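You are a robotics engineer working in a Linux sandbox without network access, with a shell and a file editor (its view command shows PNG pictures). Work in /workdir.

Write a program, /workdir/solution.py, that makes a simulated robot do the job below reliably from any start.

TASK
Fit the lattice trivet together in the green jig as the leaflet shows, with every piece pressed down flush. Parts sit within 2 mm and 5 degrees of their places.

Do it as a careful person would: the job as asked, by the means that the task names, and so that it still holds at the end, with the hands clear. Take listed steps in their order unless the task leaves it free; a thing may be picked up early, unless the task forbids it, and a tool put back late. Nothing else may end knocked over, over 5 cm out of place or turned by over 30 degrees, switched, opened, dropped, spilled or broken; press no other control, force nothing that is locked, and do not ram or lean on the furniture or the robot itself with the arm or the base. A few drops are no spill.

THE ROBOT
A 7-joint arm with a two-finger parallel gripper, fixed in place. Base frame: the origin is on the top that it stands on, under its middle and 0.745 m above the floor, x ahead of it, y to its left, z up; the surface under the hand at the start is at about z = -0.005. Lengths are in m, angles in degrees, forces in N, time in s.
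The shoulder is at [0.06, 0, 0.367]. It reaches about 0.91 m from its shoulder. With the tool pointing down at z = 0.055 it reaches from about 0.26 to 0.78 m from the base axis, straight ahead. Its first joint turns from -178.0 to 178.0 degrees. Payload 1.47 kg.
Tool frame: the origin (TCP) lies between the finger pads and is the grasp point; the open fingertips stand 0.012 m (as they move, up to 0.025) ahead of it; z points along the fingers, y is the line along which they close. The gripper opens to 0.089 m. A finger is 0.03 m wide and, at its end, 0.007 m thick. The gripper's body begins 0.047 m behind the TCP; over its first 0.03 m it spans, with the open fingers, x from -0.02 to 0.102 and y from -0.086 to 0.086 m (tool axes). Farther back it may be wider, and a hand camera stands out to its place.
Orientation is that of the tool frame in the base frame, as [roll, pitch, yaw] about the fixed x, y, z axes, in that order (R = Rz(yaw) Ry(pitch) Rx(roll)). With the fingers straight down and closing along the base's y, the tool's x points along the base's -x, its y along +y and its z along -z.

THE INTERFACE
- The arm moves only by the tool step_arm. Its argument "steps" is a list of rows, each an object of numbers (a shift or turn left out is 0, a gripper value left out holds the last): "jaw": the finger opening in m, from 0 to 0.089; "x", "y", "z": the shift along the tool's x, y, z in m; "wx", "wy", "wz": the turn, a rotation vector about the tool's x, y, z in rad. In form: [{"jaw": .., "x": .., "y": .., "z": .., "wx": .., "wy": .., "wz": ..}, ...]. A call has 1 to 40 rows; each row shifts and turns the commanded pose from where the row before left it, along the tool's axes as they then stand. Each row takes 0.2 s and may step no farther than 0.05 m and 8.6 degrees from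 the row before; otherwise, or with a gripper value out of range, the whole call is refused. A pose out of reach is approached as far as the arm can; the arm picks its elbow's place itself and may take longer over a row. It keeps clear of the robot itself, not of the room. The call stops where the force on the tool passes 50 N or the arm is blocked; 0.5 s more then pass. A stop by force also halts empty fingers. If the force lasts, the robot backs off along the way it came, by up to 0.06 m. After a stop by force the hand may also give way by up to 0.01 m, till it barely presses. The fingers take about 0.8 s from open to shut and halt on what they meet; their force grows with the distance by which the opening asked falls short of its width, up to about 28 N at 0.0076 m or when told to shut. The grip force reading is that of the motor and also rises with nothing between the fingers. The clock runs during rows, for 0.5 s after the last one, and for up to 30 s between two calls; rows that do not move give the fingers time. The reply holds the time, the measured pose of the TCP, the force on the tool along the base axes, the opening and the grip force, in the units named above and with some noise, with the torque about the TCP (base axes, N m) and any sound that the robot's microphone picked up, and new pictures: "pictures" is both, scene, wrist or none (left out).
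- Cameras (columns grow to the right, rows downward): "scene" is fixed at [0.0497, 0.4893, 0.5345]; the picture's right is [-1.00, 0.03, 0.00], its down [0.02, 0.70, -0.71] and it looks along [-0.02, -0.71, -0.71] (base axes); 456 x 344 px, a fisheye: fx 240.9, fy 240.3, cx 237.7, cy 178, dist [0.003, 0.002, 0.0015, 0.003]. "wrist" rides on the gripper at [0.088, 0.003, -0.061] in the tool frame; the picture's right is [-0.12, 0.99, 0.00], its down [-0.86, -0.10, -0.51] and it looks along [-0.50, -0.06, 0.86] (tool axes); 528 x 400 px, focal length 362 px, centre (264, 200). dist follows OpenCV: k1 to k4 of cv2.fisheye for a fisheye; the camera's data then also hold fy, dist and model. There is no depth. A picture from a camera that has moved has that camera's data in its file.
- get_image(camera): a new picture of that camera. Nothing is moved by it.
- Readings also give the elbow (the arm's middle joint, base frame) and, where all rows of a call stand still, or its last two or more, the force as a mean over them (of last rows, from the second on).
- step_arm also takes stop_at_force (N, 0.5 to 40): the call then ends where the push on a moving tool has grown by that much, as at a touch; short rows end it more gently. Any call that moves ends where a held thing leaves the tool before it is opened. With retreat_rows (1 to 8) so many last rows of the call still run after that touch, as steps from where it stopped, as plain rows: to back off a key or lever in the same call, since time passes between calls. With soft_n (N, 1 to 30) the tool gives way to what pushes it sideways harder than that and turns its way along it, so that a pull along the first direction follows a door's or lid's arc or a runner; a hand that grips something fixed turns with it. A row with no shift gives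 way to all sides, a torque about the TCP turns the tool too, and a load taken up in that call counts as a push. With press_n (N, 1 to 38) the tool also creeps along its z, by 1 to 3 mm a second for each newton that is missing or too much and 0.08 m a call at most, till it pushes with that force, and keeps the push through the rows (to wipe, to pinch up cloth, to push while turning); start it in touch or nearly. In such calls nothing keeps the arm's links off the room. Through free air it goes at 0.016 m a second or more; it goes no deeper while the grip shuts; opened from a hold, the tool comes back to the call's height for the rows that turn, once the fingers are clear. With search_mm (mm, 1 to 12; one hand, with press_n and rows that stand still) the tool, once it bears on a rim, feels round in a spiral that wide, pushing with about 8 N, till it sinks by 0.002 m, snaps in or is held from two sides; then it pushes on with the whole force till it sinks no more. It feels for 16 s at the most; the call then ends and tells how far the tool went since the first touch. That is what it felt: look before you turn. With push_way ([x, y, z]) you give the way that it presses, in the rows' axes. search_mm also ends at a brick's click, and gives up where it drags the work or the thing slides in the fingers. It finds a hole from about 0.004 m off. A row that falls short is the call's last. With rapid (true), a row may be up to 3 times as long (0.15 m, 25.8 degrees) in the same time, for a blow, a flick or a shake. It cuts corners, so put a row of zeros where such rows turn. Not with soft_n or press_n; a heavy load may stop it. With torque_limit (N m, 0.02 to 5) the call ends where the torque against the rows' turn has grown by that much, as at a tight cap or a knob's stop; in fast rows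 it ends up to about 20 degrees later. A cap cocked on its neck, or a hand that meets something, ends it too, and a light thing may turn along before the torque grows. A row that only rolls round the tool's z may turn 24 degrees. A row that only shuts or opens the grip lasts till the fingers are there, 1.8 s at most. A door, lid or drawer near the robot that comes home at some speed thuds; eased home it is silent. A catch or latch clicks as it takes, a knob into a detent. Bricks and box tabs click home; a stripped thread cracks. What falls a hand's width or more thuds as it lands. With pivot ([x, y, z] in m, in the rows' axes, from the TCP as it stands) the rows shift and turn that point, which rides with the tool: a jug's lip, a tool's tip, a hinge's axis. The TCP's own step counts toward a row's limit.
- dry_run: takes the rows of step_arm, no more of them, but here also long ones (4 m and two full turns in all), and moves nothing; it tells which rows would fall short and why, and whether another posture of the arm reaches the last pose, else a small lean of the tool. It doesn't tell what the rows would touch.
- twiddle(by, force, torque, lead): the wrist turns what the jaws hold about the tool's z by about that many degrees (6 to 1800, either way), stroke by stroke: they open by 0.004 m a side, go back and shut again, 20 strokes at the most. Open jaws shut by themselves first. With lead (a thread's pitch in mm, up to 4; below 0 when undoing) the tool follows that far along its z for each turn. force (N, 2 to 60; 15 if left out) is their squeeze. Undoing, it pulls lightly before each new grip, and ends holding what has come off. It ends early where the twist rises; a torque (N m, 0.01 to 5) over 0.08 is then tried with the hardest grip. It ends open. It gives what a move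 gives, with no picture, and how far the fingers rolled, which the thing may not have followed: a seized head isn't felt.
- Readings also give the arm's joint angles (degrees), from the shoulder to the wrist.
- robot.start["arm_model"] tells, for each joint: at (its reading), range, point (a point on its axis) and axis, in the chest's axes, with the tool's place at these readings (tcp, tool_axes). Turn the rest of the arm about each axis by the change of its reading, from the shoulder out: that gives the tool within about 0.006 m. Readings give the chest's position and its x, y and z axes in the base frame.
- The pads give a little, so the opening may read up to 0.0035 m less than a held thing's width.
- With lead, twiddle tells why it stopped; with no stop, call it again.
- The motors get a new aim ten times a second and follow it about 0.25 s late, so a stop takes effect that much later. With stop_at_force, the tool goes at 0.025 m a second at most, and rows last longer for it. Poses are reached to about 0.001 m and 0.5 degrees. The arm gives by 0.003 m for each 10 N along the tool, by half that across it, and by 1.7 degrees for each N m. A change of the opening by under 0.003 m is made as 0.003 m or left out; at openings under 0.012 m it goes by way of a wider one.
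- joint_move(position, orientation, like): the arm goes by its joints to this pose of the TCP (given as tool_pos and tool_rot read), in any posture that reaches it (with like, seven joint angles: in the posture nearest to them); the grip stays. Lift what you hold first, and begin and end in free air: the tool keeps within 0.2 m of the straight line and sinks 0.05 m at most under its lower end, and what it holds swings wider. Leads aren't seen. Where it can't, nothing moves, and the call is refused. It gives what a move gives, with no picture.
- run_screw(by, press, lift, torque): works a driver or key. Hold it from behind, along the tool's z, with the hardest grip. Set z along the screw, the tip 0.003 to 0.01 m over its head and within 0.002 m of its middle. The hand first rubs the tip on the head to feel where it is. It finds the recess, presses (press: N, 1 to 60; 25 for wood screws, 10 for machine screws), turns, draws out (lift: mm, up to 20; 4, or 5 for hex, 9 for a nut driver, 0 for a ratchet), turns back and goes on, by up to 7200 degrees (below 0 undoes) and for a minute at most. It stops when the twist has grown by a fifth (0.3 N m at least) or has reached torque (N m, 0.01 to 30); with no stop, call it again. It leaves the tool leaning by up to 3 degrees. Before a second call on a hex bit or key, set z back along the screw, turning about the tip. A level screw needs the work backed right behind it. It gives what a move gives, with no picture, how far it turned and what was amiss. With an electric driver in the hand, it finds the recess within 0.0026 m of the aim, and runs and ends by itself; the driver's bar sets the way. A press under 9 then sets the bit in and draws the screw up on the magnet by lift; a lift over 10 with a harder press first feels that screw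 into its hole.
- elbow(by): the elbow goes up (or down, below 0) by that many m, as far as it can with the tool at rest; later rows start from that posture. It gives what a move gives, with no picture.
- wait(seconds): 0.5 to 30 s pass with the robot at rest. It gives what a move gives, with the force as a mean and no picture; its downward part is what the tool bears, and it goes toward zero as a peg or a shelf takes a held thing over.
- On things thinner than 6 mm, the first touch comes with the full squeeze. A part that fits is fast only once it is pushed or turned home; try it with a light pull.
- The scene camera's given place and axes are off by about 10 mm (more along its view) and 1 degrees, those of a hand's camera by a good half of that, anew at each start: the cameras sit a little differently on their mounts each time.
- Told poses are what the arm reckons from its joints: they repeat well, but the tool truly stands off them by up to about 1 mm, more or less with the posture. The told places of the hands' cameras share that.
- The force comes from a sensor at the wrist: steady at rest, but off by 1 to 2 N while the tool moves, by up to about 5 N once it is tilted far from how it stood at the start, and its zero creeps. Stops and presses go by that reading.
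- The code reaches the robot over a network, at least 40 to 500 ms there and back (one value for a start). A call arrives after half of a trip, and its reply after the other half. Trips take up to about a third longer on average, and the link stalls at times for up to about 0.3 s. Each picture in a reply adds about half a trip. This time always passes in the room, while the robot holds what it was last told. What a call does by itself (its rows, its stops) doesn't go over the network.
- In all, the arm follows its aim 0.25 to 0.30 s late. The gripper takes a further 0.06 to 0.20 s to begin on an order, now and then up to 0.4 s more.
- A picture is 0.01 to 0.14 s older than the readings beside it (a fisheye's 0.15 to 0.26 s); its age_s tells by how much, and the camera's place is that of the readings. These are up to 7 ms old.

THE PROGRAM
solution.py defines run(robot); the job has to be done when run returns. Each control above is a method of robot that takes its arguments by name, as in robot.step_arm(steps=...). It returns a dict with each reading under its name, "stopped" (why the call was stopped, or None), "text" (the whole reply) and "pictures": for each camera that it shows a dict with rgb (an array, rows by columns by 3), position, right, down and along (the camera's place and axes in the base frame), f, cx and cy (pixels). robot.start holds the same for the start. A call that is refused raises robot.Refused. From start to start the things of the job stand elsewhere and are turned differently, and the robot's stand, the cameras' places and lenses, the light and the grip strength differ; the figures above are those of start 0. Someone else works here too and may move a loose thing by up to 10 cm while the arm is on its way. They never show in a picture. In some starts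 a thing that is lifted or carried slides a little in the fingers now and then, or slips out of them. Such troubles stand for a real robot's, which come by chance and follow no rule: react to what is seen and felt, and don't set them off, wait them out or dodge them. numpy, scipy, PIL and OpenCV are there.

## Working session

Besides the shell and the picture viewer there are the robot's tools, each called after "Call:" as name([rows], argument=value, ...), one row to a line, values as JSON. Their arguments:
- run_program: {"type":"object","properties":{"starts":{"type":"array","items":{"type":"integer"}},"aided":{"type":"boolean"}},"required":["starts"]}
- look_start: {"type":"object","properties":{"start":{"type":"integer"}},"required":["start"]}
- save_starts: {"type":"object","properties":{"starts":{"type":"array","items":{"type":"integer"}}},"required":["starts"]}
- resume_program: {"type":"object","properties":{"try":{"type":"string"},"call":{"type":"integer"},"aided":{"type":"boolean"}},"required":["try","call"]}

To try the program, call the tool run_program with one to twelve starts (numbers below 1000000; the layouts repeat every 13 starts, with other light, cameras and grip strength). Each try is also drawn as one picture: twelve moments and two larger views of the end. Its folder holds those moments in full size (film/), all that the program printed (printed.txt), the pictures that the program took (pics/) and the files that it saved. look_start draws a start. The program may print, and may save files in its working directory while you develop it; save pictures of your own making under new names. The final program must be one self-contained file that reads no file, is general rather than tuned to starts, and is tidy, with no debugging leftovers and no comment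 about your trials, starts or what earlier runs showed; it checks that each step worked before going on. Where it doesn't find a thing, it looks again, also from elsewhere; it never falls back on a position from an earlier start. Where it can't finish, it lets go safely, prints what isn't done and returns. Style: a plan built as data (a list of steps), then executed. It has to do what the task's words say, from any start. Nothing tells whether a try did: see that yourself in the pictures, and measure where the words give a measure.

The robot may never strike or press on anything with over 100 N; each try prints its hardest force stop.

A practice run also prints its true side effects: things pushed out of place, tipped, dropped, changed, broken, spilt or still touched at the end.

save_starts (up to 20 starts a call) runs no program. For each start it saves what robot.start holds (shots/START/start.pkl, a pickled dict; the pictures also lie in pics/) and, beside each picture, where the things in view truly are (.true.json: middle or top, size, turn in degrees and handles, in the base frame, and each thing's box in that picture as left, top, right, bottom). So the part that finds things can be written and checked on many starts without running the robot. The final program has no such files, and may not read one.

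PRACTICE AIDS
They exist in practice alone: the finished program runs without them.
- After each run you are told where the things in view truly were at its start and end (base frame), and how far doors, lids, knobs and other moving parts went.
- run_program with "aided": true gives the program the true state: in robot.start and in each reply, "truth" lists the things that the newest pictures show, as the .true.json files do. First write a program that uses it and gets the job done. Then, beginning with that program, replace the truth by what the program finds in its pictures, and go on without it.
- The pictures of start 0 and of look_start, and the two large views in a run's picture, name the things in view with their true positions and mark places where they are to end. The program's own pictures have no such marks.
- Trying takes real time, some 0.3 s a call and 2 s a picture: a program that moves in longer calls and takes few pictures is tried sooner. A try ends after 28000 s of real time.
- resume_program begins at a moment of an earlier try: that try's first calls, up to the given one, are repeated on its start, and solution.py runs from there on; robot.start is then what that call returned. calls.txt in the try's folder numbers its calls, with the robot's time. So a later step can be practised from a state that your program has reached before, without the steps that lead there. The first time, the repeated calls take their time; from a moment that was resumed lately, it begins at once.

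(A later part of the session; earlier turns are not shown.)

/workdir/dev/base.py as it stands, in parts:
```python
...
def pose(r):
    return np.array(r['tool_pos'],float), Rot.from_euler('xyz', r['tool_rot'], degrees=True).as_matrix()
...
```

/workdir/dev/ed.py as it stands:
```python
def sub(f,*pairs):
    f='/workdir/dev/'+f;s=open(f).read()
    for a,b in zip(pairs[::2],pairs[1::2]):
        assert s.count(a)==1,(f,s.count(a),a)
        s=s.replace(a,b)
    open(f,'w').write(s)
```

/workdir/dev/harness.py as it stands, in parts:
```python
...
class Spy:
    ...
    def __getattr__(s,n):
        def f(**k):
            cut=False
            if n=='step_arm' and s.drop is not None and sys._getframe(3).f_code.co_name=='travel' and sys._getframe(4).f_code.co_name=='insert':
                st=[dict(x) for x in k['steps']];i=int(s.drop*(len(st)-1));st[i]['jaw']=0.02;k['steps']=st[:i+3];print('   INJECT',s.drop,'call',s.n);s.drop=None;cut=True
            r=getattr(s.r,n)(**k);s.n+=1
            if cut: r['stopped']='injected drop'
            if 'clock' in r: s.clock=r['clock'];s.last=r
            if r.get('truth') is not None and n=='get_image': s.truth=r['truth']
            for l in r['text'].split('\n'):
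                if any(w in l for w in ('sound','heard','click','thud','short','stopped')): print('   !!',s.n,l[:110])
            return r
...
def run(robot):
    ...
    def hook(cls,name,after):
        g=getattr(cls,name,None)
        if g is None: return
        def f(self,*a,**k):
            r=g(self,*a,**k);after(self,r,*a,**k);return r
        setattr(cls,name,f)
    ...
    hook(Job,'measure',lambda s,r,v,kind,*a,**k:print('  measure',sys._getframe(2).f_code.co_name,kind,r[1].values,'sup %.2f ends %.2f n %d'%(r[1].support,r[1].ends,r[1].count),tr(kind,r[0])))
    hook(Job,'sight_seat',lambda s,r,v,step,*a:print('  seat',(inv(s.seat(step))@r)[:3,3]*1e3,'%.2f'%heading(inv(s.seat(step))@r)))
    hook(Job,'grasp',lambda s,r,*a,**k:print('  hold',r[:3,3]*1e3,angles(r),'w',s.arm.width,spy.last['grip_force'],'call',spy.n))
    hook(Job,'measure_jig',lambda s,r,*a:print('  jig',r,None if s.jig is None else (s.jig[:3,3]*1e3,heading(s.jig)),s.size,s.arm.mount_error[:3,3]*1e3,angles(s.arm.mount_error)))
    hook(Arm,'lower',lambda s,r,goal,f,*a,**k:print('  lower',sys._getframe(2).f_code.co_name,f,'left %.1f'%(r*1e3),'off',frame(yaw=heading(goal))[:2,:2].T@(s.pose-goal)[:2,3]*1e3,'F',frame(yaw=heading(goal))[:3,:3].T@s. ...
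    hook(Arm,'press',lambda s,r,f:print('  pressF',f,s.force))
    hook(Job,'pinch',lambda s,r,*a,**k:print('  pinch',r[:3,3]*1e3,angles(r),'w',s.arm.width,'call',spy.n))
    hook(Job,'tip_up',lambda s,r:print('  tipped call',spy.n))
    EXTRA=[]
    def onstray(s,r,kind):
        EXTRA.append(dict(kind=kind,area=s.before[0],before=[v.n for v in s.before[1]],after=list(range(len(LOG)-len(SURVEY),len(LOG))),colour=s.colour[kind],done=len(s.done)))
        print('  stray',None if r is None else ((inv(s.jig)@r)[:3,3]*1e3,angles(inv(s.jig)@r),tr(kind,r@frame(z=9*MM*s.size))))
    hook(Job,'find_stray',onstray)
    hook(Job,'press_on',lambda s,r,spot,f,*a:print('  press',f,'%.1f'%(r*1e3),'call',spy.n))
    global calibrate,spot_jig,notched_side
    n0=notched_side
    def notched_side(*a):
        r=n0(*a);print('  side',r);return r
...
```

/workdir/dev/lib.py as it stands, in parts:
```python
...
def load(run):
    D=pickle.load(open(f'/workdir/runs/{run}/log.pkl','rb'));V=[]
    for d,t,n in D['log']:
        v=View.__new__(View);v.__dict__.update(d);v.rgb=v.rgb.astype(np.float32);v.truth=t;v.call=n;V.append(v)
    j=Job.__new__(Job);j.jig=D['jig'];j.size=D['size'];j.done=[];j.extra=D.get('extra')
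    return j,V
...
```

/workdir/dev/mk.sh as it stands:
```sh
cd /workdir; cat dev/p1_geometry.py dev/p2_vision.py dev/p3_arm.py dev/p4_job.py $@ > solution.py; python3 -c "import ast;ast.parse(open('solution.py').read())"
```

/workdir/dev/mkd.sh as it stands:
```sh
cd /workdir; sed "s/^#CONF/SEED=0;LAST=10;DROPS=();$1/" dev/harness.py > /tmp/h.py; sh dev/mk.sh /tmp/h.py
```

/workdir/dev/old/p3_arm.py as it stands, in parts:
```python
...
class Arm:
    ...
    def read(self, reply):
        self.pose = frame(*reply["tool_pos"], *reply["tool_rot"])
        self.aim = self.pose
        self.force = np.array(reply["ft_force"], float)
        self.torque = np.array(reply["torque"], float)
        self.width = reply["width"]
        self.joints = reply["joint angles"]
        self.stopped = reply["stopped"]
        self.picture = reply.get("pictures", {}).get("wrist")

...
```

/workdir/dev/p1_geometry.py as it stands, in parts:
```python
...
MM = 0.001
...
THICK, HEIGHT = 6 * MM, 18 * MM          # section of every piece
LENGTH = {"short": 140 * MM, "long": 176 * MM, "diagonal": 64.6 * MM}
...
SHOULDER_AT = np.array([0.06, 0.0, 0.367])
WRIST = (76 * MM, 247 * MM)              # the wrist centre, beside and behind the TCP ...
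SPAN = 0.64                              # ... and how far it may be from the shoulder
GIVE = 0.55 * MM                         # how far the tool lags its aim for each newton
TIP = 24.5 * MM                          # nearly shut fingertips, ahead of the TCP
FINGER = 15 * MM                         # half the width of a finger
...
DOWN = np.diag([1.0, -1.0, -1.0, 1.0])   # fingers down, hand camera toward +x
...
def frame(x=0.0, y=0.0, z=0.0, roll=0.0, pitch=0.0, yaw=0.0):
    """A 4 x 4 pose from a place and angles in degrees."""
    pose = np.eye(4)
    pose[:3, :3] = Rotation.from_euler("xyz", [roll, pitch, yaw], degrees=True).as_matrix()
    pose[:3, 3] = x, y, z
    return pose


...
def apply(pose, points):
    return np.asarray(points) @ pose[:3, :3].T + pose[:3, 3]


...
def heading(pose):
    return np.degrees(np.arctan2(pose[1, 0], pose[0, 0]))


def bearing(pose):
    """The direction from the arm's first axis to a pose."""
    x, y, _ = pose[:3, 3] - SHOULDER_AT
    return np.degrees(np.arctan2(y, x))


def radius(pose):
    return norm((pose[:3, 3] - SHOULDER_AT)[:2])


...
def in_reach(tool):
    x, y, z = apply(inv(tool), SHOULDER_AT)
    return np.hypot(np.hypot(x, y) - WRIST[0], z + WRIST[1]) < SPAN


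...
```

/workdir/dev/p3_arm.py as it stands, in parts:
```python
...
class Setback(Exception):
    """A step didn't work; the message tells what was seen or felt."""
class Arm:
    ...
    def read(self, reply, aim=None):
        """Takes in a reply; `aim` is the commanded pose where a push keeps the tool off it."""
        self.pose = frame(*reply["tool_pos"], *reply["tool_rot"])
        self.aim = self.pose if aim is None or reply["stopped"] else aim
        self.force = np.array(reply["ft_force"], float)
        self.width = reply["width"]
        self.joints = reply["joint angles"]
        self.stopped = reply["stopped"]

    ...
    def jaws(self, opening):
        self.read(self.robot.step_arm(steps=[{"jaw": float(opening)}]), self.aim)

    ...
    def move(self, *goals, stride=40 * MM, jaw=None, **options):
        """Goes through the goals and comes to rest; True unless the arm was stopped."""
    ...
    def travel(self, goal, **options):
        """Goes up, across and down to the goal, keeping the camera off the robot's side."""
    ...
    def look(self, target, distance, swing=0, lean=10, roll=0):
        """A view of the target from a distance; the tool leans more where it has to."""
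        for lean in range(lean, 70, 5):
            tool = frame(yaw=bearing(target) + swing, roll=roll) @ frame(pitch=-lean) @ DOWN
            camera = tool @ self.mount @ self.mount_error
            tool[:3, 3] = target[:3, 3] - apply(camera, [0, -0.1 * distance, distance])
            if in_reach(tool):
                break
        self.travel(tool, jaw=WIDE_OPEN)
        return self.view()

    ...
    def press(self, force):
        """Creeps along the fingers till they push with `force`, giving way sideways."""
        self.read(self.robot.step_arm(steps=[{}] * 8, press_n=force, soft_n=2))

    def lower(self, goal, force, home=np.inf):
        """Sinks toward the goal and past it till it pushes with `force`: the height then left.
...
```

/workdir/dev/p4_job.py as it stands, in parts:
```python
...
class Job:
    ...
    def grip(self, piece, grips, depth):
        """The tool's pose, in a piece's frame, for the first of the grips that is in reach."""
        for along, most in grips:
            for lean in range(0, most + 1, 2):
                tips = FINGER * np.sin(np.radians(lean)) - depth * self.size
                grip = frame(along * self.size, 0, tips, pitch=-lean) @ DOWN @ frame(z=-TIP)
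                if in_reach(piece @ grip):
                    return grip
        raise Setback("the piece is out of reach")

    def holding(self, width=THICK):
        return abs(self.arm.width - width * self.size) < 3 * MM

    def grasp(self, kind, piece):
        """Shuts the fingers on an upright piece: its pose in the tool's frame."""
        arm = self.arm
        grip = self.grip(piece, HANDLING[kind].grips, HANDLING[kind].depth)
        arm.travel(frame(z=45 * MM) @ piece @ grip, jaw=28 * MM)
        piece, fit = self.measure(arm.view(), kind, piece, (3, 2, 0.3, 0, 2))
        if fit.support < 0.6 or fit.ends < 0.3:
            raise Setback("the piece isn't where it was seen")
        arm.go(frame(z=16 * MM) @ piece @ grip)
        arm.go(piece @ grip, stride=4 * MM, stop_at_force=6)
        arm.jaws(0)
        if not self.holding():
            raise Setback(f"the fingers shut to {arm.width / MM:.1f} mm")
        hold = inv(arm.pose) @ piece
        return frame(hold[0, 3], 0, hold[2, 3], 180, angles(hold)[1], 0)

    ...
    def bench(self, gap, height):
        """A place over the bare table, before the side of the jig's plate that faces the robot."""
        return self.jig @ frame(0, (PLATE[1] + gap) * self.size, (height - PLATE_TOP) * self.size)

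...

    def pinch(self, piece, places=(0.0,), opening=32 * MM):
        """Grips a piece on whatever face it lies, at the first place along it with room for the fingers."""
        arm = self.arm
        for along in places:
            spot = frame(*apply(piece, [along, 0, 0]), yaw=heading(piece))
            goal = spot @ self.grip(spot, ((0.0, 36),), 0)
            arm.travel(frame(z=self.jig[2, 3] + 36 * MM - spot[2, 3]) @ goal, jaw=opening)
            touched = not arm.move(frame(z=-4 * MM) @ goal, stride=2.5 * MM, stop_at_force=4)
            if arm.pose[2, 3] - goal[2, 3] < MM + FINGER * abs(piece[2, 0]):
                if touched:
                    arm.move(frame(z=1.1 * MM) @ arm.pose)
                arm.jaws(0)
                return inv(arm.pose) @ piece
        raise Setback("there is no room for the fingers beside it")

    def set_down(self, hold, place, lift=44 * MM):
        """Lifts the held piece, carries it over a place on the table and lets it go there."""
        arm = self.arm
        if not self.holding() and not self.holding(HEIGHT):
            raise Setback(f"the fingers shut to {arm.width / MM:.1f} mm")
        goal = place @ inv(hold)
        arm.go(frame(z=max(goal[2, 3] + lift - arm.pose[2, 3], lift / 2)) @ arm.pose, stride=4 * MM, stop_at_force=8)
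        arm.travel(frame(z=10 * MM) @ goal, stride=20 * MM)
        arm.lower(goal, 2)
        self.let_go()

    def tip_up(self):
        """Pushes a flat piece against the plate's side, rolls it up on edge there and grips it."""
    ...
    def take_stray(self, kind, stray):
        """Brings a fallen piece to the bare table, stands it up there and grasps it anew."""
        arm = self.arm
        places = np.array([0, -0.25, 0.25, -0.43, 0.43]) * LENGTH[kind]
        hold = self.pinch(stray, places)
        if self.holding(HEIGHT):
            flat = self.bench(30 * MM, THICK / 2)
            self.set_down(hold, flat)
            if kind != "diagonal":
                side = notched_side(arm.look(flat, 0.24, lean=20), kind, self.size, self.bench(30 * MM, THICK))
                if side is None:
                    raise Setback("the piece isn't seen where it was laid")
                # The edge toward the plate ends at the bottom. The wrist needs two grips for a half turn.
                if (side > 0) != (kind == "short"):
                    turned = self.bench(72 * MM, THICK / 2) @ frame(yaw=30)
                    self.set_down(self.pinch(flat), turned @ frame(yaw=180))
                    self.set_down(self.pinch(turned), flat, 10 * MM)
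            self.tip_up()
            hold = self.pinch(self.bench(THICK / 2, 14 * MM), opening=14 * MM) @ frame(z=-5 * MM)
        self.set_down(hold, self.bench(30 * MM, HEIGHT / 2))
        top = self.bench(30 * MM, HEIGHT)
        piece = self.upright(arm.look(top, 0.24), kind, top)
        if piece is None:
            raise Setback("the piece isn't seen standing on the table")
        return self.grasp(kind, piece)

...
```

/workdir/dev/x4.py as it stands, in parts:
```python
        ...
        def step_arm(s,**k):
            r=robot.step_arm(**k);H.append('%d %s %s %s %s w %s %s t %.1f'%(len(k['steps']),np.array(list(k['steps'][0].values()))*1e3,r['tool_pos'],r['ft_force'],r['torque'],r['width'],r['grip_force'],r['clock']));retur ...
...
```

```bash
cd /workdir; sed -n '/===== diagonal 1/,$p' runs/026_start4/out.txt | head -40 | cut -c1-220; echo; sed -n '/===== short strip 2/,$p' runs/026_start7/out.txt | grep -v '^ view' | head -40 | cut -c1-200; echo; sed -n '/===== diagonal 3/,/===== diagonal 4/p' runs/026_start2/out.txt | head -16 | cut -c1-200
```

```text
===== diagonal 1 call 309
 view 50 call 312 t 461.3 [99.1, 22.7, -40.1, 91.3, 20.3, 52.3, -14.7]
 view 51 call 315 t 467.6 [75.8, -66.7, -27.9, 155.9, -33.6, 69.8, 24.2]
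 view 52 call 318 t 472.5 [75.7, -44.9, -47.6, 169.4, -46.8, 43.6, 28.1]
  measure upright diagonal [-0.87  0.12  0.15  0.    0.9 ] sup 1.00 ends 1.00 n 76 TRUE [-0.2  0.5 -0.3] yaw -1 tilt 0
  measure upright diagonal [0.08 0.37 0.11 0.   0.73] sup 1.00 ends 1.00 n 76 TRUE [-0.2  0.5 -0.2] yaw -1 tilt 0
  measure upright diagonal [0.43 0.29 0.16 0.   0.65] sup 1.00 ends 1.00 n 76 TRUE [-0.   0.7 -0.3] yaw -1 tilt 0
  measure upright diagonal [-0.47  0.13  0.17  0.    0.74] sup 1.00 ends 1.00 n 76 TRUE [-0.1  0.6 -0.3] yaw -1 tilt 0
   !! 319 out of reach, approached as far as the arm can: row 9 (row 9: the arm would meet the robot's body; short by 0.
diagonal 1: the arm fell short of its goal
 view 53 call 325 t 484.5 [76.9, -48.5, -45.7, 171.6, -47.0, 45.5, 28.3]
  measure upright diagonal [-0.02 -0.7   0.15  0.    0.75] sup 1.00 ends 1.00 n 76 TRUE [-0.3  0.2 -0.2] yaw -1 tilt 0
  measure upright diagonal [-1.04  0.44  0.15  0.    0.66] sup 1.00 ends 1.00 n 76 TRUE [-0.2  0.4 -0.3] yaw -1 tilt 0
  measure upright diagonal [-0.74  0.41  0.14  0.    0.69] sup 1.00 ends 1.00 n 76 TRUE [ 0.   0.5 -0.2] yaw -1 tilt 0
  measure upright diagonal [-0.22  0.66 -0.05  0.    0.61] sup 1.00 ends 1.00 n 76 TRUE [-0.   0.4 -0.1] yaw -1 tilt 0
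   !! 326 out of reach, approached as far as the arm can: row 8 (row 8: the arm would meet the robot's body; short by 0.
diagonal 1: the arm fell short of its goal
 view 54 call 332 t 496.3 [79.0, -49.2, -47.8, 171.1, -48.8, 46.7, 29.2]
  measure upright diagonal [-0.23  0.54  0.23  0.   -1.26] sup 1.00 ends 1.00 n 76 TRUE [-0.5  0.2 -0.3] yaw -1 tilt 0
  measure upright diagonal [-0.84  0.14  0.06  0.    0.74] sup 1.00 ends 1.00 n 76 TRUE [-0.4  0.5 -0.2] yaw -1 tilt 0
  measure upright diagonal [-0.46  0.1   0.19  0.    0.67] sup 1.00 ends 1.00 n 76 TRUE [-0.3  0.7 -0.3] yaw -1 tilt 0
  measure upright diagonal [ 0.11  0.37  0.08 -0.    0.72] sup 1.00 ends 1.00 n 76 TRUE [-0.4  0.5 -0.2] yaw -1 tilt 0
   !! 333 out of reach, approached as far as the arm can: row 8 (row 8: the arm would meet the robot's body; short by 0.
diagonal 1: the arm fell short of its goal
 view 55 call 339 t 508.0 [80.0, -50.4, -49.0, 171.0, -50.1, 47.9, 30.3]
  measure upright diagonal [ 1.08 -0.45  0.2   0.    0.78] sup 1.00 ends 1.00 n 76 TRUE [-0.2  0.2 -0.3] yaw -1 tilt 0
  measure upright diagonal [-1.31  0.29  0.15  0.    0.71] sup 1.00 ends 1.00 n 76 TRUE [-0.2  0.4 -0.3] yaw -1 tilt 0
  measure upright diagonal [-1.08  0.22  0.1   0.   -1.21] sup 1.00 ends 1.00 n 76 TRUE [ 0.1  0.7 -0.2] yaw -1 tilt 0
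  measure upright diagonal [-0.39  0.46  0.04  0.    0.73] sup 1.00 ends 1.00 n 76 TRUE [-0.1  0.5 -0.1] yaw -1 tilt 0
   !! 340 out of reach, approached as far as the arm can: row 8 (row 8: the arm would meet the robot's body; short by 0.
diagonal 1: the arm fell short of its goal
 view 56 call 346 t 519.9 [87.7, -58.3, -57.0, 169.9, -58.9, 55.6, 36.3]
  measure upright diagonal [-0.3   0.5   0.18  0.    0.73] sup 1.00 ends 1.00 n 76 TRUE [-0.4  0.3 -0.3] yaw -1 tilt 0
  measure upright diagonal [-1.04  0.14  0.14  0.    0.59] sup 1.00 ends 1.00 n 76 TRUE [-0.1  0.5 -0.2] yaw -1 tilt 0
  measure upright diagonal [-0.56  0.06  0.17 -0.    0.7 ] sup 1.00 ends 1.00 n 76 TRUE [-0.1  0.7 -0.3] yaw -1 tilt 0
  measure upright diagonal [-0.12  0.31  0.03  0.    0.65] sup 1.00 ends 1.00 n 76 TRUE [-0.1  0.6 -0.1] yaw -1 tilt 0
   !! 347 out of reach, approached as far as the arm can: row 8 (row 8: the arm would meet the robot's body; short by 0.
diagonal 1: the arm fell short of its goal
 view 57 call 353 t 531.8 [88.8, -59.4, -57.8, 169.8, -60.1, 57.0, 37.5]
  measure upright diagonal [-0.08 -0.6   0.16  0.    0.71] sup 1.00 ends 1.00 n 76 TRUE [-0.4  0.1 -0.3] yaw -1 tilt 0

===== short strip 2 call 70
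  measure upright short [ 0.77 -0.83 -0.25  0.    0.14] sup 0.96 ends 1.00 n 112 TRUE [0.3 0.3 0.3] yaw 1 tilt 0
  measure upright short [ 0.99  0.03 -0.3   0.    0.3 ] sup 0.94 ends 1.00 n 112 TRUE [0.3 0.9 0.3] yaw 1 tilt 0
  measure grasp short [-0.25 -0.   -0.2   0.   -0.02] sup 0.93 ends 0.75 n 112 TRUE [0.5 0.3 0.5] yaw 1 tilt 0
  hold [-0.34  0.   15.82] [180.   -0.1   0. ] w 0.0055 22.2 call 88
   !! 90 stopped in row 15: the held thing left the tool; the commanded pose is now the measured one
short strip 2: the arm stopped: stopped in row 15: the held thing left the tool; the commanded pose is now the measured one
  measure seated short [ 1.78  0.46  0.07 -0.01  0.05] sup 0.18 ends 0.12 n 112 TRUE [-33.2  24.3  -0.9] yaw 13 tilt 89
  stray (array([22.98, 36.39,  6.15]), array([  0.  ,   4.15, -76.14]), 'TRUE [5.1 0.5 1.7] yaw -0 tilt 89')
   !! 107 stopped in row 15: the force on the tool changed by as much as was asked; the commanded pose now lies on the r
  pinch [ 0.42  0.46 24.95] [179.9   -3.95  -0.03] w 0.0168 call 109
  lower set_down 2 left -0.6 off [ 0.28 -0.03] F [-1.09  0.25  2.7 ] T [ 0.03 -0.01 -0.02] call 119
  side 1
  lower tip_up 2 left 0.1 off [0.35 0.09] F [-1.54  0.49  2.5 ] T [ 0.   -0.01  0.01] call 130
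   !! 133 stopped in row 18: the force on the tool changed by as much as was asked; the commanded pose now lies on the r
   !! 137 stopped in row 17: the force on the tool changed by as much as was asked; the commanded pose now lies on the r
  pinch [-0.84  1.16 25.05] [180.     0.     0.22] w 0.0055 call 139
  tipped call 139
   !! 141 stopped in row 17: the force on the tool changed by as much as was asked; the commanded pose now lies on the r
  pinch [-0.14  0.53 24.35] [180.     0.1   -0.28] w 0.0 call 143
short strip 2: the fingers shut to 0.0 mm
  measure seated short [-1.44  0.53  0.07 -0.   -0.01] sup 0.18 ends 0.09 n 112 TRUE [  1.9 -48.8   0.1] yaw 1 tilt 0
  stray (array([  4.09, 101.13,  -6.48]), array([ 0.  , -0.54,  0.69]), 'TRUE [-1.8  0.6 -2. ] yaw 1 tilt 90')
   !! 160 stopped in row 17: the force on the tool changed by as much as was asked; the commanded pose now lies on the r
   !! 162 stopped in row 16: the force on the tool changed by as much as was asked; the commanded pose now lies on the r
   !! 164 stopped in row 17: the force on the tool changed by as much as was asked; the commanded pose now lies on the r
   !! 166 stopped in row 16: the force on the tool changed by as much as was asked; the commanded pose now lies on the r
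   !! 168 stopped in row 17: the force on the tool changed by as much as was asked; the commanded pose now lies on the r
short strip 2: there is no room for the fingers beside it
  measure seated short [-1.28  0.45  0.1  -0.06  0.04] sup 0.17 ends 0.06 n 112 TRUE [  1.7 -48.7   0.1] yaw 0 tilt 0
  stray (array([  3.99, 101.22,  -6.54]), array([ 0.  , -0.19,  0.66]), 'TRUE [-1.7  0.5 -2. ] yaw 1 tilt 90')
   !! 185 stopped in row 17: the force on the tool changed by as much as was asked; the commanded pose now lies on the r
   !! 187 stopped in row 17: the force on the tool changed by as much as was asked; the commanded pose now lies on the r
   !! 189 stopped in row 17: the force on the tool changed by as much as was asked; the commanded pose now lies on the r
   !! 191 stopped in row 17: the force on the tool changed by as much as was asked; the commanded pose now lies on the r
   !! 193 stopped in row 17: the force on the tool changed by as much as was asked; the commanded pose now lies on the r
short strip 2: there is no room for the fingers beside it
  measure seated short [ 1.88  0.57  0.06 -0.02  0.04] sup 0.19 ends 0.12 n 112 TRUE [ -1.4 -48.8   0.1] yaw 0 tilt 0
  stray (array([  4.17, 101.12,  -6.66]), array([ 0.  , -0.42,  0.66]), 'TRUE [-1.9  0.6 -1.8] yaw 1 tilt 90')
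   !! 210 stopped in row 17: the force on the tool changed by as much as was asked; the commanded pose now lies on the r

===== diagonal 3 call 472
 view 68 call 475 t 809.6 [24.9, 71.6, -101.4, 145.9, 78.3, 75.0, -53.9]
  measure upright diagonal [ 0.35 -0.42  0.13  0.   -1.12] sup 1.00 ends 1.00 n 76 TRUE [ 1.3 -0.6 -0.4] yaw 0 tilt 0
  measure upright diagonal [ 0.39  0.54  0.23  0.   -1.29] sup 1.00 ends 1.00 n 76 TRUE [ 1.  -1.  -0.5] yaw 0 tilt 0
 view 69 call 478 t 815.2 [76.5, 99.1, -121.0, 146.7, 62.0, 73.6, -25.9]
 view 70 call 481 t 820.6 [-13.7, 55.2, -86.0, 66.9, 56.1, 99.6, -28.0]
 view 71 call 484 t 825.8 [23.5, 41.9, -135.9, 143.4, 69.5, 85.4, -77.5]
 view 72 call 487 t 833.6 [16.2, 77.0, -80.4, 140.1, 88.5, 73.8, 36.8]
  measure grasp diagonal [ 0.47 -0.21  0.02  0.    0.15] sup 0.59 ends 0.62 n 76 TRUE [ 0.5 -0.8 -0.6] yaw 0 tilt 0
diagonal 3: the piece isn't where it was seen
 view 73 call 493 t 845.9 [22.3, 64.1, -98.5, 142.3, 75.7, 68.4, -52.8]
  measure upright diagonal [-0.55 -0.76  0.15  0.    0.61] sup 1.00 ends 1.00 n 76 TRUE [-0.9  0.6 -0.5] yaw 0 tilt 0
  measure upright diagonal [ 0.03  0.33  0.1   0.   -1.2 ] sup 1.00 ends 1.00 n 76 TRUE [ 0.6 -1.  -0.4] yaw 0 tilt 0
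 view 74 call 496 t 851.9 [76.0, 100.9, -121.0, 146.9, 63.0, 74.7, -26.3]
 view 75 call 499 t 857.5 [-13.8, 56.4, -87.5, 66.8, 57.7, 100.6, -28.7]
 view 76 call 502 t 862.7 [22.9, 43.2, -135.6, 143.8, 70.3, 86.0, -77.5]
```

```bash
cd /workdir && cat > /tmp/a.py <<'E'
exec(open('/workdir/dev/lib.py').read())
import re
rows=[]
for r in sorted(glob.glob('runs/026_*')):
    j,V=load(r[5:]);J={int(m[1]):eval(m[2]) for m in re.finditer(r' view (\d+) call \d+ t \S+ (\[.*\])',open(r+'/out.txt').read())}
    for k,v in enumerate(V):
        x,y,z=apply(inv(v.tool),SHOULDER_AT);d=np.hypot(np.hypot(x,y)-WRIST[0],z+WRIST[1])
        w=apply(v.tool,[0,0,-WRIST[1]])-SHOULDER_AT
        rows.append((d,np.hypot(*w[:2]),w[2],r[9:],k,J[k]))
rows.sort()
for r in rows[:60:3]: print('%.3f %.3f %.3f'%r[:3],*r[3:])
A=np.array([r[5] for r in rows]);print(A.min(0),A.max(0))
print(sorted(round(r[1],3) for r in rows)[:20])
import pickle
print([(j['range']) for j in pickle.load(open('shots/0/start.pkl','rb'))['arm_model']['joints']])
E
OMP_NUM_THREADS=1 python3 /tmp/a.py; for k in short long diagonal; do for w in grasp seated; do echo $k $w; cat runs/026*/out.txt | grep "measure $w $k" | sed 's/.*sup \([0-9.]*\) ends \([0-9.]*\).*/\1\/\2/' | sort | head -14 | tr '\n' ' '; echo; done; done; grep -B1 -A2 "passed 50\|50 N" runs/026*/out.txt | cut -c1-200
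```

```text
0.166 0.226 0.083 start4 53 [76.9, -48.5, -45.7, 171.6, -47.0, 45.5, 28.3]
0.167 0.227 0.082 start4 58 [89.9, -60.6, -58.5, 169.5, -60.9, 58.5, 38.2]
0.168 0.228 0.082 start4 54 [79.0, -49.2, -47.8, 171.1, -48.8, 46.7, 29.2]
0.180 0.242 0.079 start9 52 [101.7, 36.8, -146.0, 170.5, 34.0, 35.4, -24.7]
0.201 0.264 0.081 start9 59 [-20.3, -37.8, -50.3, 165.1, -46.3, 39.8, 31.6]
0.209 0.273 0.081 start9 66 [-82.6, -25.9, 19.6, 166.1, 16.3, 29.3, -12.2]
0.215 0.205 0.207 start6 0 [23.5, -54.6, -27.6, 162.0, -49.2, 29.6, 35.1]
0.216 0.205 0.208 start4 0 [52.6, -50.2, 3.8, 165.0, 6.9, 20.2, -4.6]
0.217 0.205 0.209 start5 1 [-12.8, -52.3, -21.2, 162.8, -38.3, 25.5, 26.7]
0.217 0.207 0.208 start1 1 [83.5, 69.3, -137.3, 158.5, 72.7, 52.4, -50.5]
0.221 0.294 -0.036 start9 56 [60.6, -13.5, -122.3, 161.3, -44.5, 15.8, 18.4]
0.235 0.308 -0.037 start6 60 [0.9, 16.7, -55.1, 158.0, 49.7, 18.3, -92.3]
0.237 0.249 0.174 start11 55 [24.2, -45.3, -5.7, 157.2, -47.9, 73.5, 70.4]
0.241 0.245 0.187 start1 62 [106.7, 101.1, -123.4, 156.2, 49.6, 74.2, -15.9]
0.244 0.251 0.186 start1 69 [101.9, 100.3, -122.5, 155.5, 51.6, 72.8, -17.4]
0.248 0.255 0.188 start9 53 [115.8, 83.0, -124.0, 156.8, 36.1, 59.3, -4.0]
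0.249 0.264 0.179 start3 58 [-26.4, -79.4, -58.2, 156.5, -36.3, 55.9, 2.5]
0.250 0.258 0.188 start9 67 [-66.1, -75.9, 54.2, 157.2, 29.2, 54.4, 1.1]
0.251 0.324 -0.035 start9 70 [-121.2, 15.0, 47.0, 156.1, -39.7, 17.1, 1.3]
0.251 0.269 0.177 start3 79 [-115.2, -40.0, 9.9, 153.9, 52.0, 67.7, -66.7]
[-122.6  -86.5 -162.9   40.2  -82.     2.3 -131.2] [173.  101.1  63.1 171.6  90.3 103.4  89.4]
[np.float64(0.202), np.float64(0.204), np.float64(0.204), np.float64(0.205), np.float64(0.205), np.float64(0.205), np.float64(0.205), np.float64(0.206), np.float64(0.206), np.float64(0.206), np.float64(0.206), np.float64(0.207), np.float64(0.207), np.float64(0.208), np.float64(0.224), np.float64(0.226), np.float64(0.226), np.float64(0.227), np.float64(0.227), np.float64(0.227)]
short grasp
0.77/0.69 0.80/0.78 0.81/0.62 0.82/0.69 0.83/0.71 0.84/0.66 0.85/0.66 0.87/0.66 0.88/0.66 0.88/0.66 0.88/0.72 0.88/0.72 0.89/0.88 0.89/0.88 
short seated
0.16/0.03 0.17/0.06 0.18/0.09 0.18/0.12 0.18/0.12 0.19/0.12 0.19/0.12 0.84/0.59 0.88/0.59 0.90/0.88 0.91/0.69 0.92/0.72 0.92/0.75 0.92/0.81 
long grasp
0.85/1.00 0.87/1.00 0.91/1.00 0.91/1.00 0.92/1.00 0.92/1.00 0.92/1.00 0.92/1.00 0.93/1.00 0.93/1.00 0.94/1.00 0.96/0.50 0.96/1.00 0.97/1.00 
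long seated
0.93/1.00 0.95/1.00 0.97/1.00 0.98/1.00 0.98/1.00 0.99/1.00 0.99/1.00 0.99/1.00 0.99/1.00 0.99/1.00 0.99/1.00 1.00/1.00 1.00/1.00 1.00/1.00 
diagonal grasp
0.59/0.62 0.72/0.56 0.75/0.69 0.76/0.62 0.78/0.62 0.79/0.56 0.83/0.69 0.83/0.81 0.83/0.81 0.83/0.81 0.83/0.88 0.86/0.50 0.86/0.88 0.87/0.81 
diagonal seated
0.53/0.75 0.58/1.00 0.59/1.00 0.64/1.00 0.66/0.75 0.66/0.81 0.68/0.75 0.68/0.88 0.68/0.88 0.68/1.00 0.69/0.75 0.70/0.81 0.70/1.00 0.71/1.00 
runs/026_start3/out.txt-  press 20 0.3 call 221
runs/026_start3/out.txt:   !! 223 stopped in row 5: the force on the tool passed its limit at 50 N (the readings are from after the stop); the c
runs/026_start3/out.txt-  pressF 20 [0.1 0.2 0. ]
runs/026_start3/out.txt-  press 20 0.6 call 224
--
runs/026_start6/out.txt-  measure seated long [-0.5  -0.38  0.04 -0.03  0.12] sup 0.99 ends 1.00 n 98 TRUE [-0.8  0.6  0. ] yaw 0 tilt 0
runs/026_start6/out.txt:   !! 221 stopped in row 5: the force on the tool passed its limit at 50 N (the readings are from after the stop); the c
runs/026_start6/out.txt-  pressF 20 [-0.5  0.4  1.6]
runs/026_start6/out.txt-  press 20 0.3 call 222
--
runs/026_start6/out.txt-  measure seated long [-0.59 -0.49  0.1  -0.04 -0.29] sup 0.99 ends 1.00 n 101 TRUE [-0.8 -0.  -0. ] yaw 0 tilt 0
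runs/026_start6/out.txt:   !! 274 stopped in row 5: the force on the tool passed its limit at 50 N (the readings are from after the stop); the c
runs/026_start6/out.txt-  pressF 20 [0.  0.4 1.1]
runs/026_start6/out.txt-  press 20 0.3 call 275Traceback (most recent call last):
  File "/tmp/a.py", line 15, in <module>
    print([(j['range']) for j in pickle.load(open('shots/0/start.pkl','rb'))['arm_model']['joints']])
                                 ~~~~~~~~~~~~~~~~~~~~~~~~~~~~~~~~~~~~~~~~~~~~~~~~~~~~~~~~^^^^^^^^^^
KeyError: 'joints'
```

```bash
cd /workdir && python3 - <<'E'
exec(open('/workdir/dev/ed.py').read())
sub('p1_geometry.py','''SPAN = 0.64                              # ... and how far it may be from the shoulder
''','''SPAN = 0.64                              # ... how far it may be from the shoulder ...
TUCK = 0.22                              # ... and how near to the first axis
''','''    return np.hypot(np.hypot(x, y) - WRIST[0], z + WRIST[1]) < SPAN
''','''    stretch = np.hypot(np.hypot(x, y) - WRIST[0], z + WRIST[1])
    return stretch < SPAN and radius(tool @ frame(z=-WRIST[1])) > TUCK
''')
sub('p3_arm.py','''the tool leans more where it has to."""
        for lean in range(lean, 70, 5):
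            tool = frame(yaw=bearing(target) + swing, roll=roll) @ frame(pitch=-lean) @ DOWN
''','''the tool leans otherwise where it has to."""
        for more in sorted(range(-40, 60, 5), key=abs):
            tool = frame(yaw=bearing(target) + swing, roll=roll) @ frame(pitch=-lean - more) @ DOWN
''','''        self.width = reply''','''        self.torque = np.array(reply["torque"], float)
        self.width = reply''','''        self.read(self.robot.step_arm(steps=[{}] * 8, press_n=force, soft_n=2))
''','''        for stage in np.linspace(min(force, 7), force, int(force / 12) + 1):
            self.read(self.robot.step_arm(steps=[{}] * 6, press_n=float(stage), soft_n=2))
''')
sub('p4_job.py','''            for lean in range(0, most + 1, 2):
                tips = FINGER * np.sin(np.radians(lean))''','''            for lean in sorted(range(-most, most + 1, 2), key=abs):
                tips = FINGER * np.sin(np.radians(abs(lean)))''','fit.support < 0.6 or','fit.support < 0.5 or')
s=open('dev/p4_job.py').read()
a=s.index("    def pinch(self");b=s.index("    def set_down")
new='''    def reach_down(self, piece, along, opening):
        """Sinks the fingertips to the axis of a piece or onto what is in the way: the goal."""
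        arm = self.arm
        spot = frame(*apply(piece, [along, 0, 0]), yaw=heading(piece))
        goal = spot @ self.grip(spot, ((0.0, 36),), 0)
        if arm.pose[2, 3] < goal[2, 3] + 20 * MM:
            arm.move(frame(z=20 * MM) @ arm.pose, stride=8 * MM)
        arm.travel(frame(z=self.jig[2, 3] + 40 * MM - spot[2, 3]) @ goal, jaw=opening)
        if not arm.move(frame(z=-4 * MM) @ goal, stride=2.5 * MM, stop_at_force=4):
            arm.move(frame(z=1.1 * MM) @ arm.pose)
        return goal

    def pinch(self, piece, along=0.0, opening=30 * MM):
        """Shuts the fingers on a piece, on whatever face it lies: its middle in the tool's frame."""
        goal = self.reach_down(piece, along, opening)
        if self.arm.pose[2, 3] < goal[2, 3] + 6 * MM:
            self.arm.jaws(0)
        return inv(self.arm.pose) @ piece

    def draw_clear(self, piece):
        """Draws a piece, under the shut fingertips, away from what an open finger lands on."""
        arm = self.arm
        self.reach_down(piece, 0.0, 30 * MM)
        free = arm.torque
        arm.lower(frame(z=-2 * MM) @ arm.pose, 5)
        away = -np.sign((arm.torque - free) @ piece[:3, 0]) * piece[:3, 1]
        self.reach_down(piece, 0.0, 0)
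        arm.lower(frame(z=-2 * MM) @ arm.pose, 3)
        arm.move(frame(*away * 16 * MM) @ arm.aim, stride=2 * MM, stop_at_force=10)

'''
open('dev/p4_job.py','w').write(s[:a]+new+s[b:])
sub('p4_job.py','''        places = np.array([0, -0.25, 0.25, -0.43, 0.43]) * LENGTH[kind]
        hold = self.pinch(stray, places)
''','''        for share in (0, -0.25, 0.25, -0.43, 0.43):
            hold = self.pinch(stray, share * LENGTH[kind])
            if self.holding() or self.holding(HEIGHT):
                break
        else:
            self.draw_clear(stray)
            raise Setback("there was no room for the fingers beside it")
''','''            self.tip_up()
            hold = self.pinch(self.bench(THICK / 2, 14 * MM), opening=14 * MM) @ frame(z=-5 * MM)
''','''            hold = self.tip_up()
''')
sub('harness.py','''    EXTRA=[]
''','''    hook(Job,'draw_clear',lambda s,r,p:print('  drawn call',spy.n))
    EXTRA=[]
''',"""('sound','heard','click','thud','short','stopped')): print""","""('sound','heard','click','thud','short','stopped')) and 'as was asked' not in l: print""")
E
sh dev/mkd.sh "LAST=3;DROPS=(0,1,2);ATTEMPTS=5"
```

```text
(no output)
```

Call:
run_program(starts=[0,2,5,7,8], aided=true)

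```text
start 0: the program ran to its end; ended at 1073 s after 601 calls; force stops 0; side effects: none; picture: runs/027_start0/film.png
truly, at the start (base frame, m): short trivet strip middle [0.699, -0.149, 0.014], turned -158.0 degrees; long trivet strip middle [0.712, -0.344, 0.014], turned 11.0 degrees; short trivet strip middle [0.716, -0.191, 0.014], turned -158.0 degrees; long trivet strip middle [0.72, -0.389, 0.014], turned 11.0 degrees; short trivet strip middle [0.71, -0.243, 0.014], turned -157.0 degrees; long trivet strip middle [0.729, -0.434, 0.014], turned 11.0 degrees; pale diagonal middle [0.311, -0.247, 0.014], turned -9.0 degrees; pale diagonal middle [0.303, -0.292, 0.014], turned -9.0 degrees; pale diagonal middle [0.296, -0.337, 0.014], turned -11.0 degrees; pale diagonal middle [0.289, -0.382, 0.014], turned 172.0 degrees; short strip holder middle [0.716, -0.191, 0.003], turned -158.0 degrees
truly, at the end (base frame, m): short trivet strip middle [0.435, -0.351, 0.017], turned -86.0 degrees; long trivet strip middle [0.712, -0.344, 0.014], turned 11.0 degrees; short trivet strip middle [0.488, -0.347, 0.017], turned -86.0 degrees; long trivet strip middle [0.72, -0.389, 0.014], turned 11.0 degrees; short trivet strip middle [0.541, -0.344, 0.017], turned 94.0 degrees; long trivet strip middle [0.729, -0.434, 0.014], turned 11.0 degrees; pale diagonal middle [0.311, -0.247, 0.014], turned -9.0 degrees; pale diagonal middle [0.303, -0.292, 0.014], turned -9.0 degrees; pale diagonal middle [0.296, -0.337, 0.014], turned -11.0 degrees; pale diagonal middle [0.289, -0.382, 0.014], turned 172.0 degrees; leaflet middle [0.437, -0.553, 0.118], turned -175.0 degrees; diagonal holder middle [0.3, -0.315, 0.003], turned 171.0 degrees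; long strip holder middle [0.72, -0.389, 0.003], turned -169.0 degrees; short strip holder middle [0.717, -0.193, 0.003], turned -159.0 degrees
short strip 1: the arm stopped: injected drop
short strip 1: the piece isn't seen standing on the table
short strip 2: the arm stopped: injected drop
short strip 2: the fingers shut to 0.0 mm
short strip 2: the fingers shut to 0.0 mm
short strip 3: the arm stopped: injected drop
short strip 3: the piece isn't seen standing on the table
The trivet is fitted together and pressed flush.

start 2: the program ran to its end; ended at 835 s after 428 calls; force stops 1, the hardest at 50 N; side effects: none; picture: runs/027_start2/film.png
truly, at the start (base frame, m): short trivet strip middle [0.691, -0.203, 0.014], turned 180.0 degrees; long trivet strip middle [0.622, -0.462, 0.014], turned 21.0 degrees; short trivet strip middle [0.691, -0.249, 0.014], turned 180.0 degrees; long trivet strip middle [0.638, -0.504, 0.014], turned 21.0 degrees; short trivet strip middle [0.69, -0.294, 0.014], turned 180.0 degrees; long trivet strip middle [0.654, -0.547, 0.014], turned 21.0 degrees; pale diagonal middle [0.163, -0.265, 0.014], turned 21.0 degrees; pale diagonal middle [0.179, -0.308, 0.014], turned 21.0 degrees; pale diagonal middle [0.195, -0.351, 0.014], turned 21.0 degrees; pale diagonal middle [0.211, -0.394, 0.014], turned 21.0 degrees; diagonal holder middle [0.187, -0.33, 0.002], turned -159.0 degrees; leaflet middle [0.233, -0.612, 0.126], turned 172.0 degrees
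truly, at the end (base frame, m): short trivet strip middle [0.374, -0.414, 0.016], turned 84.0 degrees; long trivet strip middle [0.622, -0.462, 0.014], turned 21.0 degrees; short trivet strip middle [0.427, -0.42, 0.016], turned 84.0 degrees; long trivet strip middle [0.638, -0.504, 0.014], turned 21.0 degrees; short trivet strip middle [0.48, -0.424, 0.016], turned -96.0 degrees; long trivet strip middle [0.654, -0.547, 0.014], turned 21.0 degrees; pale diagonal middle [0.163, -0.265, 0.014], turned 21.0 degrees; pale diagonal middle [0.179, -0.308, 0.014], turned 21.0 degrees; pale diagonal middle [0.195, -0.351, 0.014], turned 21.0 degrees; pale diagonal middle [0.211, -0.394, 0.014], turned 21.0 degrees; leaflet middle [0.233, -0.612, 0.126], turned 172.0 degrees; long strip holder middle [0.638, -0.504, 0.002], turned -159.0 degrees; diagonal holder middle [0.187, -0.33, 0.002], turned -159.0 degrees; short strip holder middle [0.691, -0.249, 0.002], turned 180.0 degrees
short strip 1: the arm stopped: injected drop
short strip 2: the arm stopped: injected drop
short strip 3: the arm stopped: injected drop
short strip 3: the piece isn't seen standing on the table
The trivet is fitted together and pressed flush.

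start 5: the program ran to its end; ended at 421 s after 253 calls; force stops 1, the hardest at 50 N; side effects: none; picture: runs/027_start5/film.png
truly, at the start (base frame, m): short trivet strip middle [0.602, -0.087, 0.014], turned -157.0 degrees; long trivet strip middle [0.729, -0.269, 0.014], turned 3.0 degrees; short trivet strip middle [0.608, -0.132, 0.014], turned -157.0 degrees; long trivet strip middle [0.732, -0.311, 0.014], turned 3.0 degrees; short trivet strip middle [0.635, -0.165, 0.014], turned -157.0 degrees; long trivet strip middle [0.734, -0.354, 0.014], turned 3.0 degrees; pale diagonal middle [0.247, -0.259, 0.014], turned -4.0 degrees; pale diagonal middle [0.244, -0.302, 0.014], turned -4.0 degrees; pale diagonal middle [0.241, -0.344, 0.014], turned -4.0 degrees; short strip holder middle [0.618, -0.126, 0.003], turned -157.0 degrees
truly, at the end (base frame, m): short trivet strip middle [0.476, -0.214, 0.004], turned -173.0 degrees; long trivet strip middle [0.729, -0.269, 0.014], turned 3.0 degrees; short trivet strip middle [0.609, -0.13, 0.014], turned -157.0 degrees; long trivet strip middle [0.732, -0.311, 0.014], turned 3.0 degrees; short trivet strip middle [0.637, -0.165, 0.014], turned -157.0 degrees; long trivet strip middle [0.734, -0.354, 0.014], turned 3.0 degrees; pale diagonal middle [0.247, -0.259, 0.014], turned -4.0 degrees; pale diagonal middle [0.244, -0.302, 0.014], turned -4.0 degrees; pale diagonal middle [0.241, -0.344, 0.014], turned -4.0 degrees; pale diagonal middle [0.238, -0.387, 0.014], turned -4.0 degrees; short strip holder middle [0.62, -0.126, 0.003], turned -157.0 degrees; diagonal holder middle [0.243, -0.323, 0.003], turned 176.0 degrees; long strip holder middle [0.732, -0.311, 0.003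], turned -177.0 degrees; leaflet middle [0.426, -0.55, 0.126], turned -177.0 degrees
short strip 1: the arm stopped: injected drop
short strip 1: the piece isn't seen standing on the table
short strip 1: the piece isn't seen standing on the table
short strip 1: the piece isn't seen standing on the table
short strip 1: the piece isn't seen standing on the table
Stopped: short strip 1 couldn't be fitted. Not done: short strip 1, short strip 2, short strip 3, long strip 1, long strip 2, long strip 3, diagonal 1, diagonal 2, diagonal 3, diagonal 4.

start 7: the program ran to its end; ended at 410 s after 226 calls; force stops 0; side effects: none; picture: runs/027_start7/film.png
truly, at the start (base frame, m): short trivet strip middle [0.572, 0.397, 0.011], turned -171.0 degrees; long trivet strip middle [0.816, 0.203, 0.011], turned 14.0 degrees; short trivet strip middle [0.578, 0.355, 0.011], turned -171.0 degrees; long trivet strip middle [0.826, 0.163, 0.011], turned 14.0 degrees; short trivet strip middle [0.584, 0.314, 0.011], turned -171.0 degrees; long trivet strip middle [0.837, 0.122, 0.011], turned 14.0 degrees; pale diagonal middle [0.318, 0.121, 0.011], turned 36.0 degrees; pale diagonal middle [0.342, 0.087, 0.011], turned 36.0 degrees; pale diagonal middle [0.367, 0.053, 0.011], turned 36.0 degrees; pale diagonal middle [0.391, 0.019, 0.011], turned 36.0 degrees; diagonal holder middle [0.355, 0.07, 0.001], turned -144.0 degrees; worn sleeve middle [0.248, -0.13, 0.03], turned -167.0 degrees; short strip holder middle [0.578, 0.355, 0.001], turned -171.0 degrees
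truly, at the end (base frame, m): short trivet strip middle [0.572, 0.396, 0.011], turned -172.0 degrees; long trivet strip middle [0.816, 0.203, 0.011], turned 14.0 degrees; short trivet strip middle [0.578, 0.354, 0.011], turned -172.0 degrees; long trivet strip middle [0.826, 0.163, 0.011], turned 14.0 degrees; short trivet strip middle [0.547, 0.163, 0.002], turned 40.0 degrees; long trivet strip middle [0.837, 0.122, 0.011], turned 14.0 degrees; pale diagonal middle [0.318, 0.121, 0.011], turned 36.0 degrees; pale diagonal middle [0.342, 0.087, 0.011], turned 36.0 degrees; pale diagonal middle [0.367, 0.053, 0.011], turned 36.0 degrees; pale diagonal middle [0.391, 0.019, 0.011], turned 36.0 degrees; diagonal holder middle [0.355, 0.07, 0.001], turned -144.0 degrees; short strip holder middle [0.578, 0.354, 0.001], turned -172.0 degrees; leaflet middle [0.7, -0.143, 0.118], turned -144.0 degrees; long strip holder middle [0.826, 0.163, 0.001], turned -166.0 degrees
short strip 1: the arm stopped: stopped in row 6: the held thing left the tool; the commanded pose is now the measured one
short strip 1: the piece isn't seen standing on the table
short strip 1: the arm stopped: injected drop
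short strip 1: the arm stopped: stopped in row 18: the held thing left the tool; the commanded pose is now the measured one
short strip 1: the piece isn't seen standing on the table
Stopped: short strip 1 couldn't be fitted. Not done: short strip 1, short strip 2, short strip 3, long strip 1, long strip 2, long strip 3, diagonal 1, diagonal 2, diagonal 3, diagonal 4.

start 8: the program ran to its end; ended at 502 s after 267 calls; force stops 0; side effects: none; picture: runs/027_start8/film.png
truly, at the start (base frame, m): short trivet strip middle [0.731, -0.035, 0.014], turned 171.0 degrees; long trivet strip middle [0.776, -0.272, 0.014], turned -11.0 degrees; short trivet strip middle [0.715, -0.078, 0.014], turned 171.0 degrees; long trivet strip middle [0.767, -0.315, 0.014], turned -11.0 degrees; short trivet strip middle [0.709, -0.121, 0.014], turned 171.0 degrees; long trivet strip middle [0.758, -0.358, 0.014], turned -11.0 degrees; pale diagonal middle [0.277, -0.113, 0.014], turned -14.0 degrees; pale diagonal middle [0.266, -0.156, 0.014], turned -14.0 degrees; pale diagonal middle [0.256, -0.199, 0.014], turned -14.0 degrees; pale diagonal middle [0.245, -0.242, 0.014], turned -14.0 degrees; diagonal holder middle [0.261, -0.177, 0.004], turned 166.0 degrees; short strip holder middle [0.715, -0.078, 0.004], turned 171.0 degrees; leaflet middle [0.455, -0.529, 0.122], turned -173.0 degrees
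truly, at the end (base frame, m): short trivet strip middle [0.731, -0.035, 0.014], turned 171.0 degrees; long trivet strip middle [0.776, -0.272, 0.014], turned -11.0 degrees; short trivet strip middle [0.515, -0.206, 0.004], turned 7.0 degrees; long trivet strip middle [0.767, -0.315, 0.014], turned -11.0 degrees; short trivet strip middle [0.709, -0.121, 0.014], turned 171.0 degrees; long trivet strip middle [0.758, -0.358, 0.014], turned -11.0 degrees; pale diagonal middle [0.277, -0.113, 0.014], turned -14.0 degrees; pale diagonal middle [0.266, -0.156, 0.014], turned -14.0 degrees; pale diagonal middle [0.256, -0.199, 0.014], turned -14.0 degrees; pale diagonal middle [0.245, -0.242, 0.014], turned -14.0 degrees; short strip holder middle [0.715, -0.078, 0.004], turned 171.0 degrees; diagonal holder middle [0.261, -0.177, 0.004], turned 166.0 degrees; long strip holder middle [0.767, -0.315, 0.004], turned 169.0 degrees; leaflet middle [0.455, -0.529, 0.122], turned -173.0 degrees
short strip 1: the arm stopped: injected drop
short strip 1: the arm stopped: stopped in row 4: the held thing left the tool; the commanded pose is now the measured one
short strip 1: the arm stopped: stopped in row 1: the held thing left the tool; the commanded pose is now the measured one
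short strip 1: there was no room for the fingers beside it
short strip 1: the piece couldn't be stood on edge
Stopped: short strip 1 couldn't be fitted. Not done: short strip 1, short strip 2, short strip 3, long strip 1, long strip 2, long strip 3, diagonal 1, diagonal 2, diagonal 3, diagonal 4.
```

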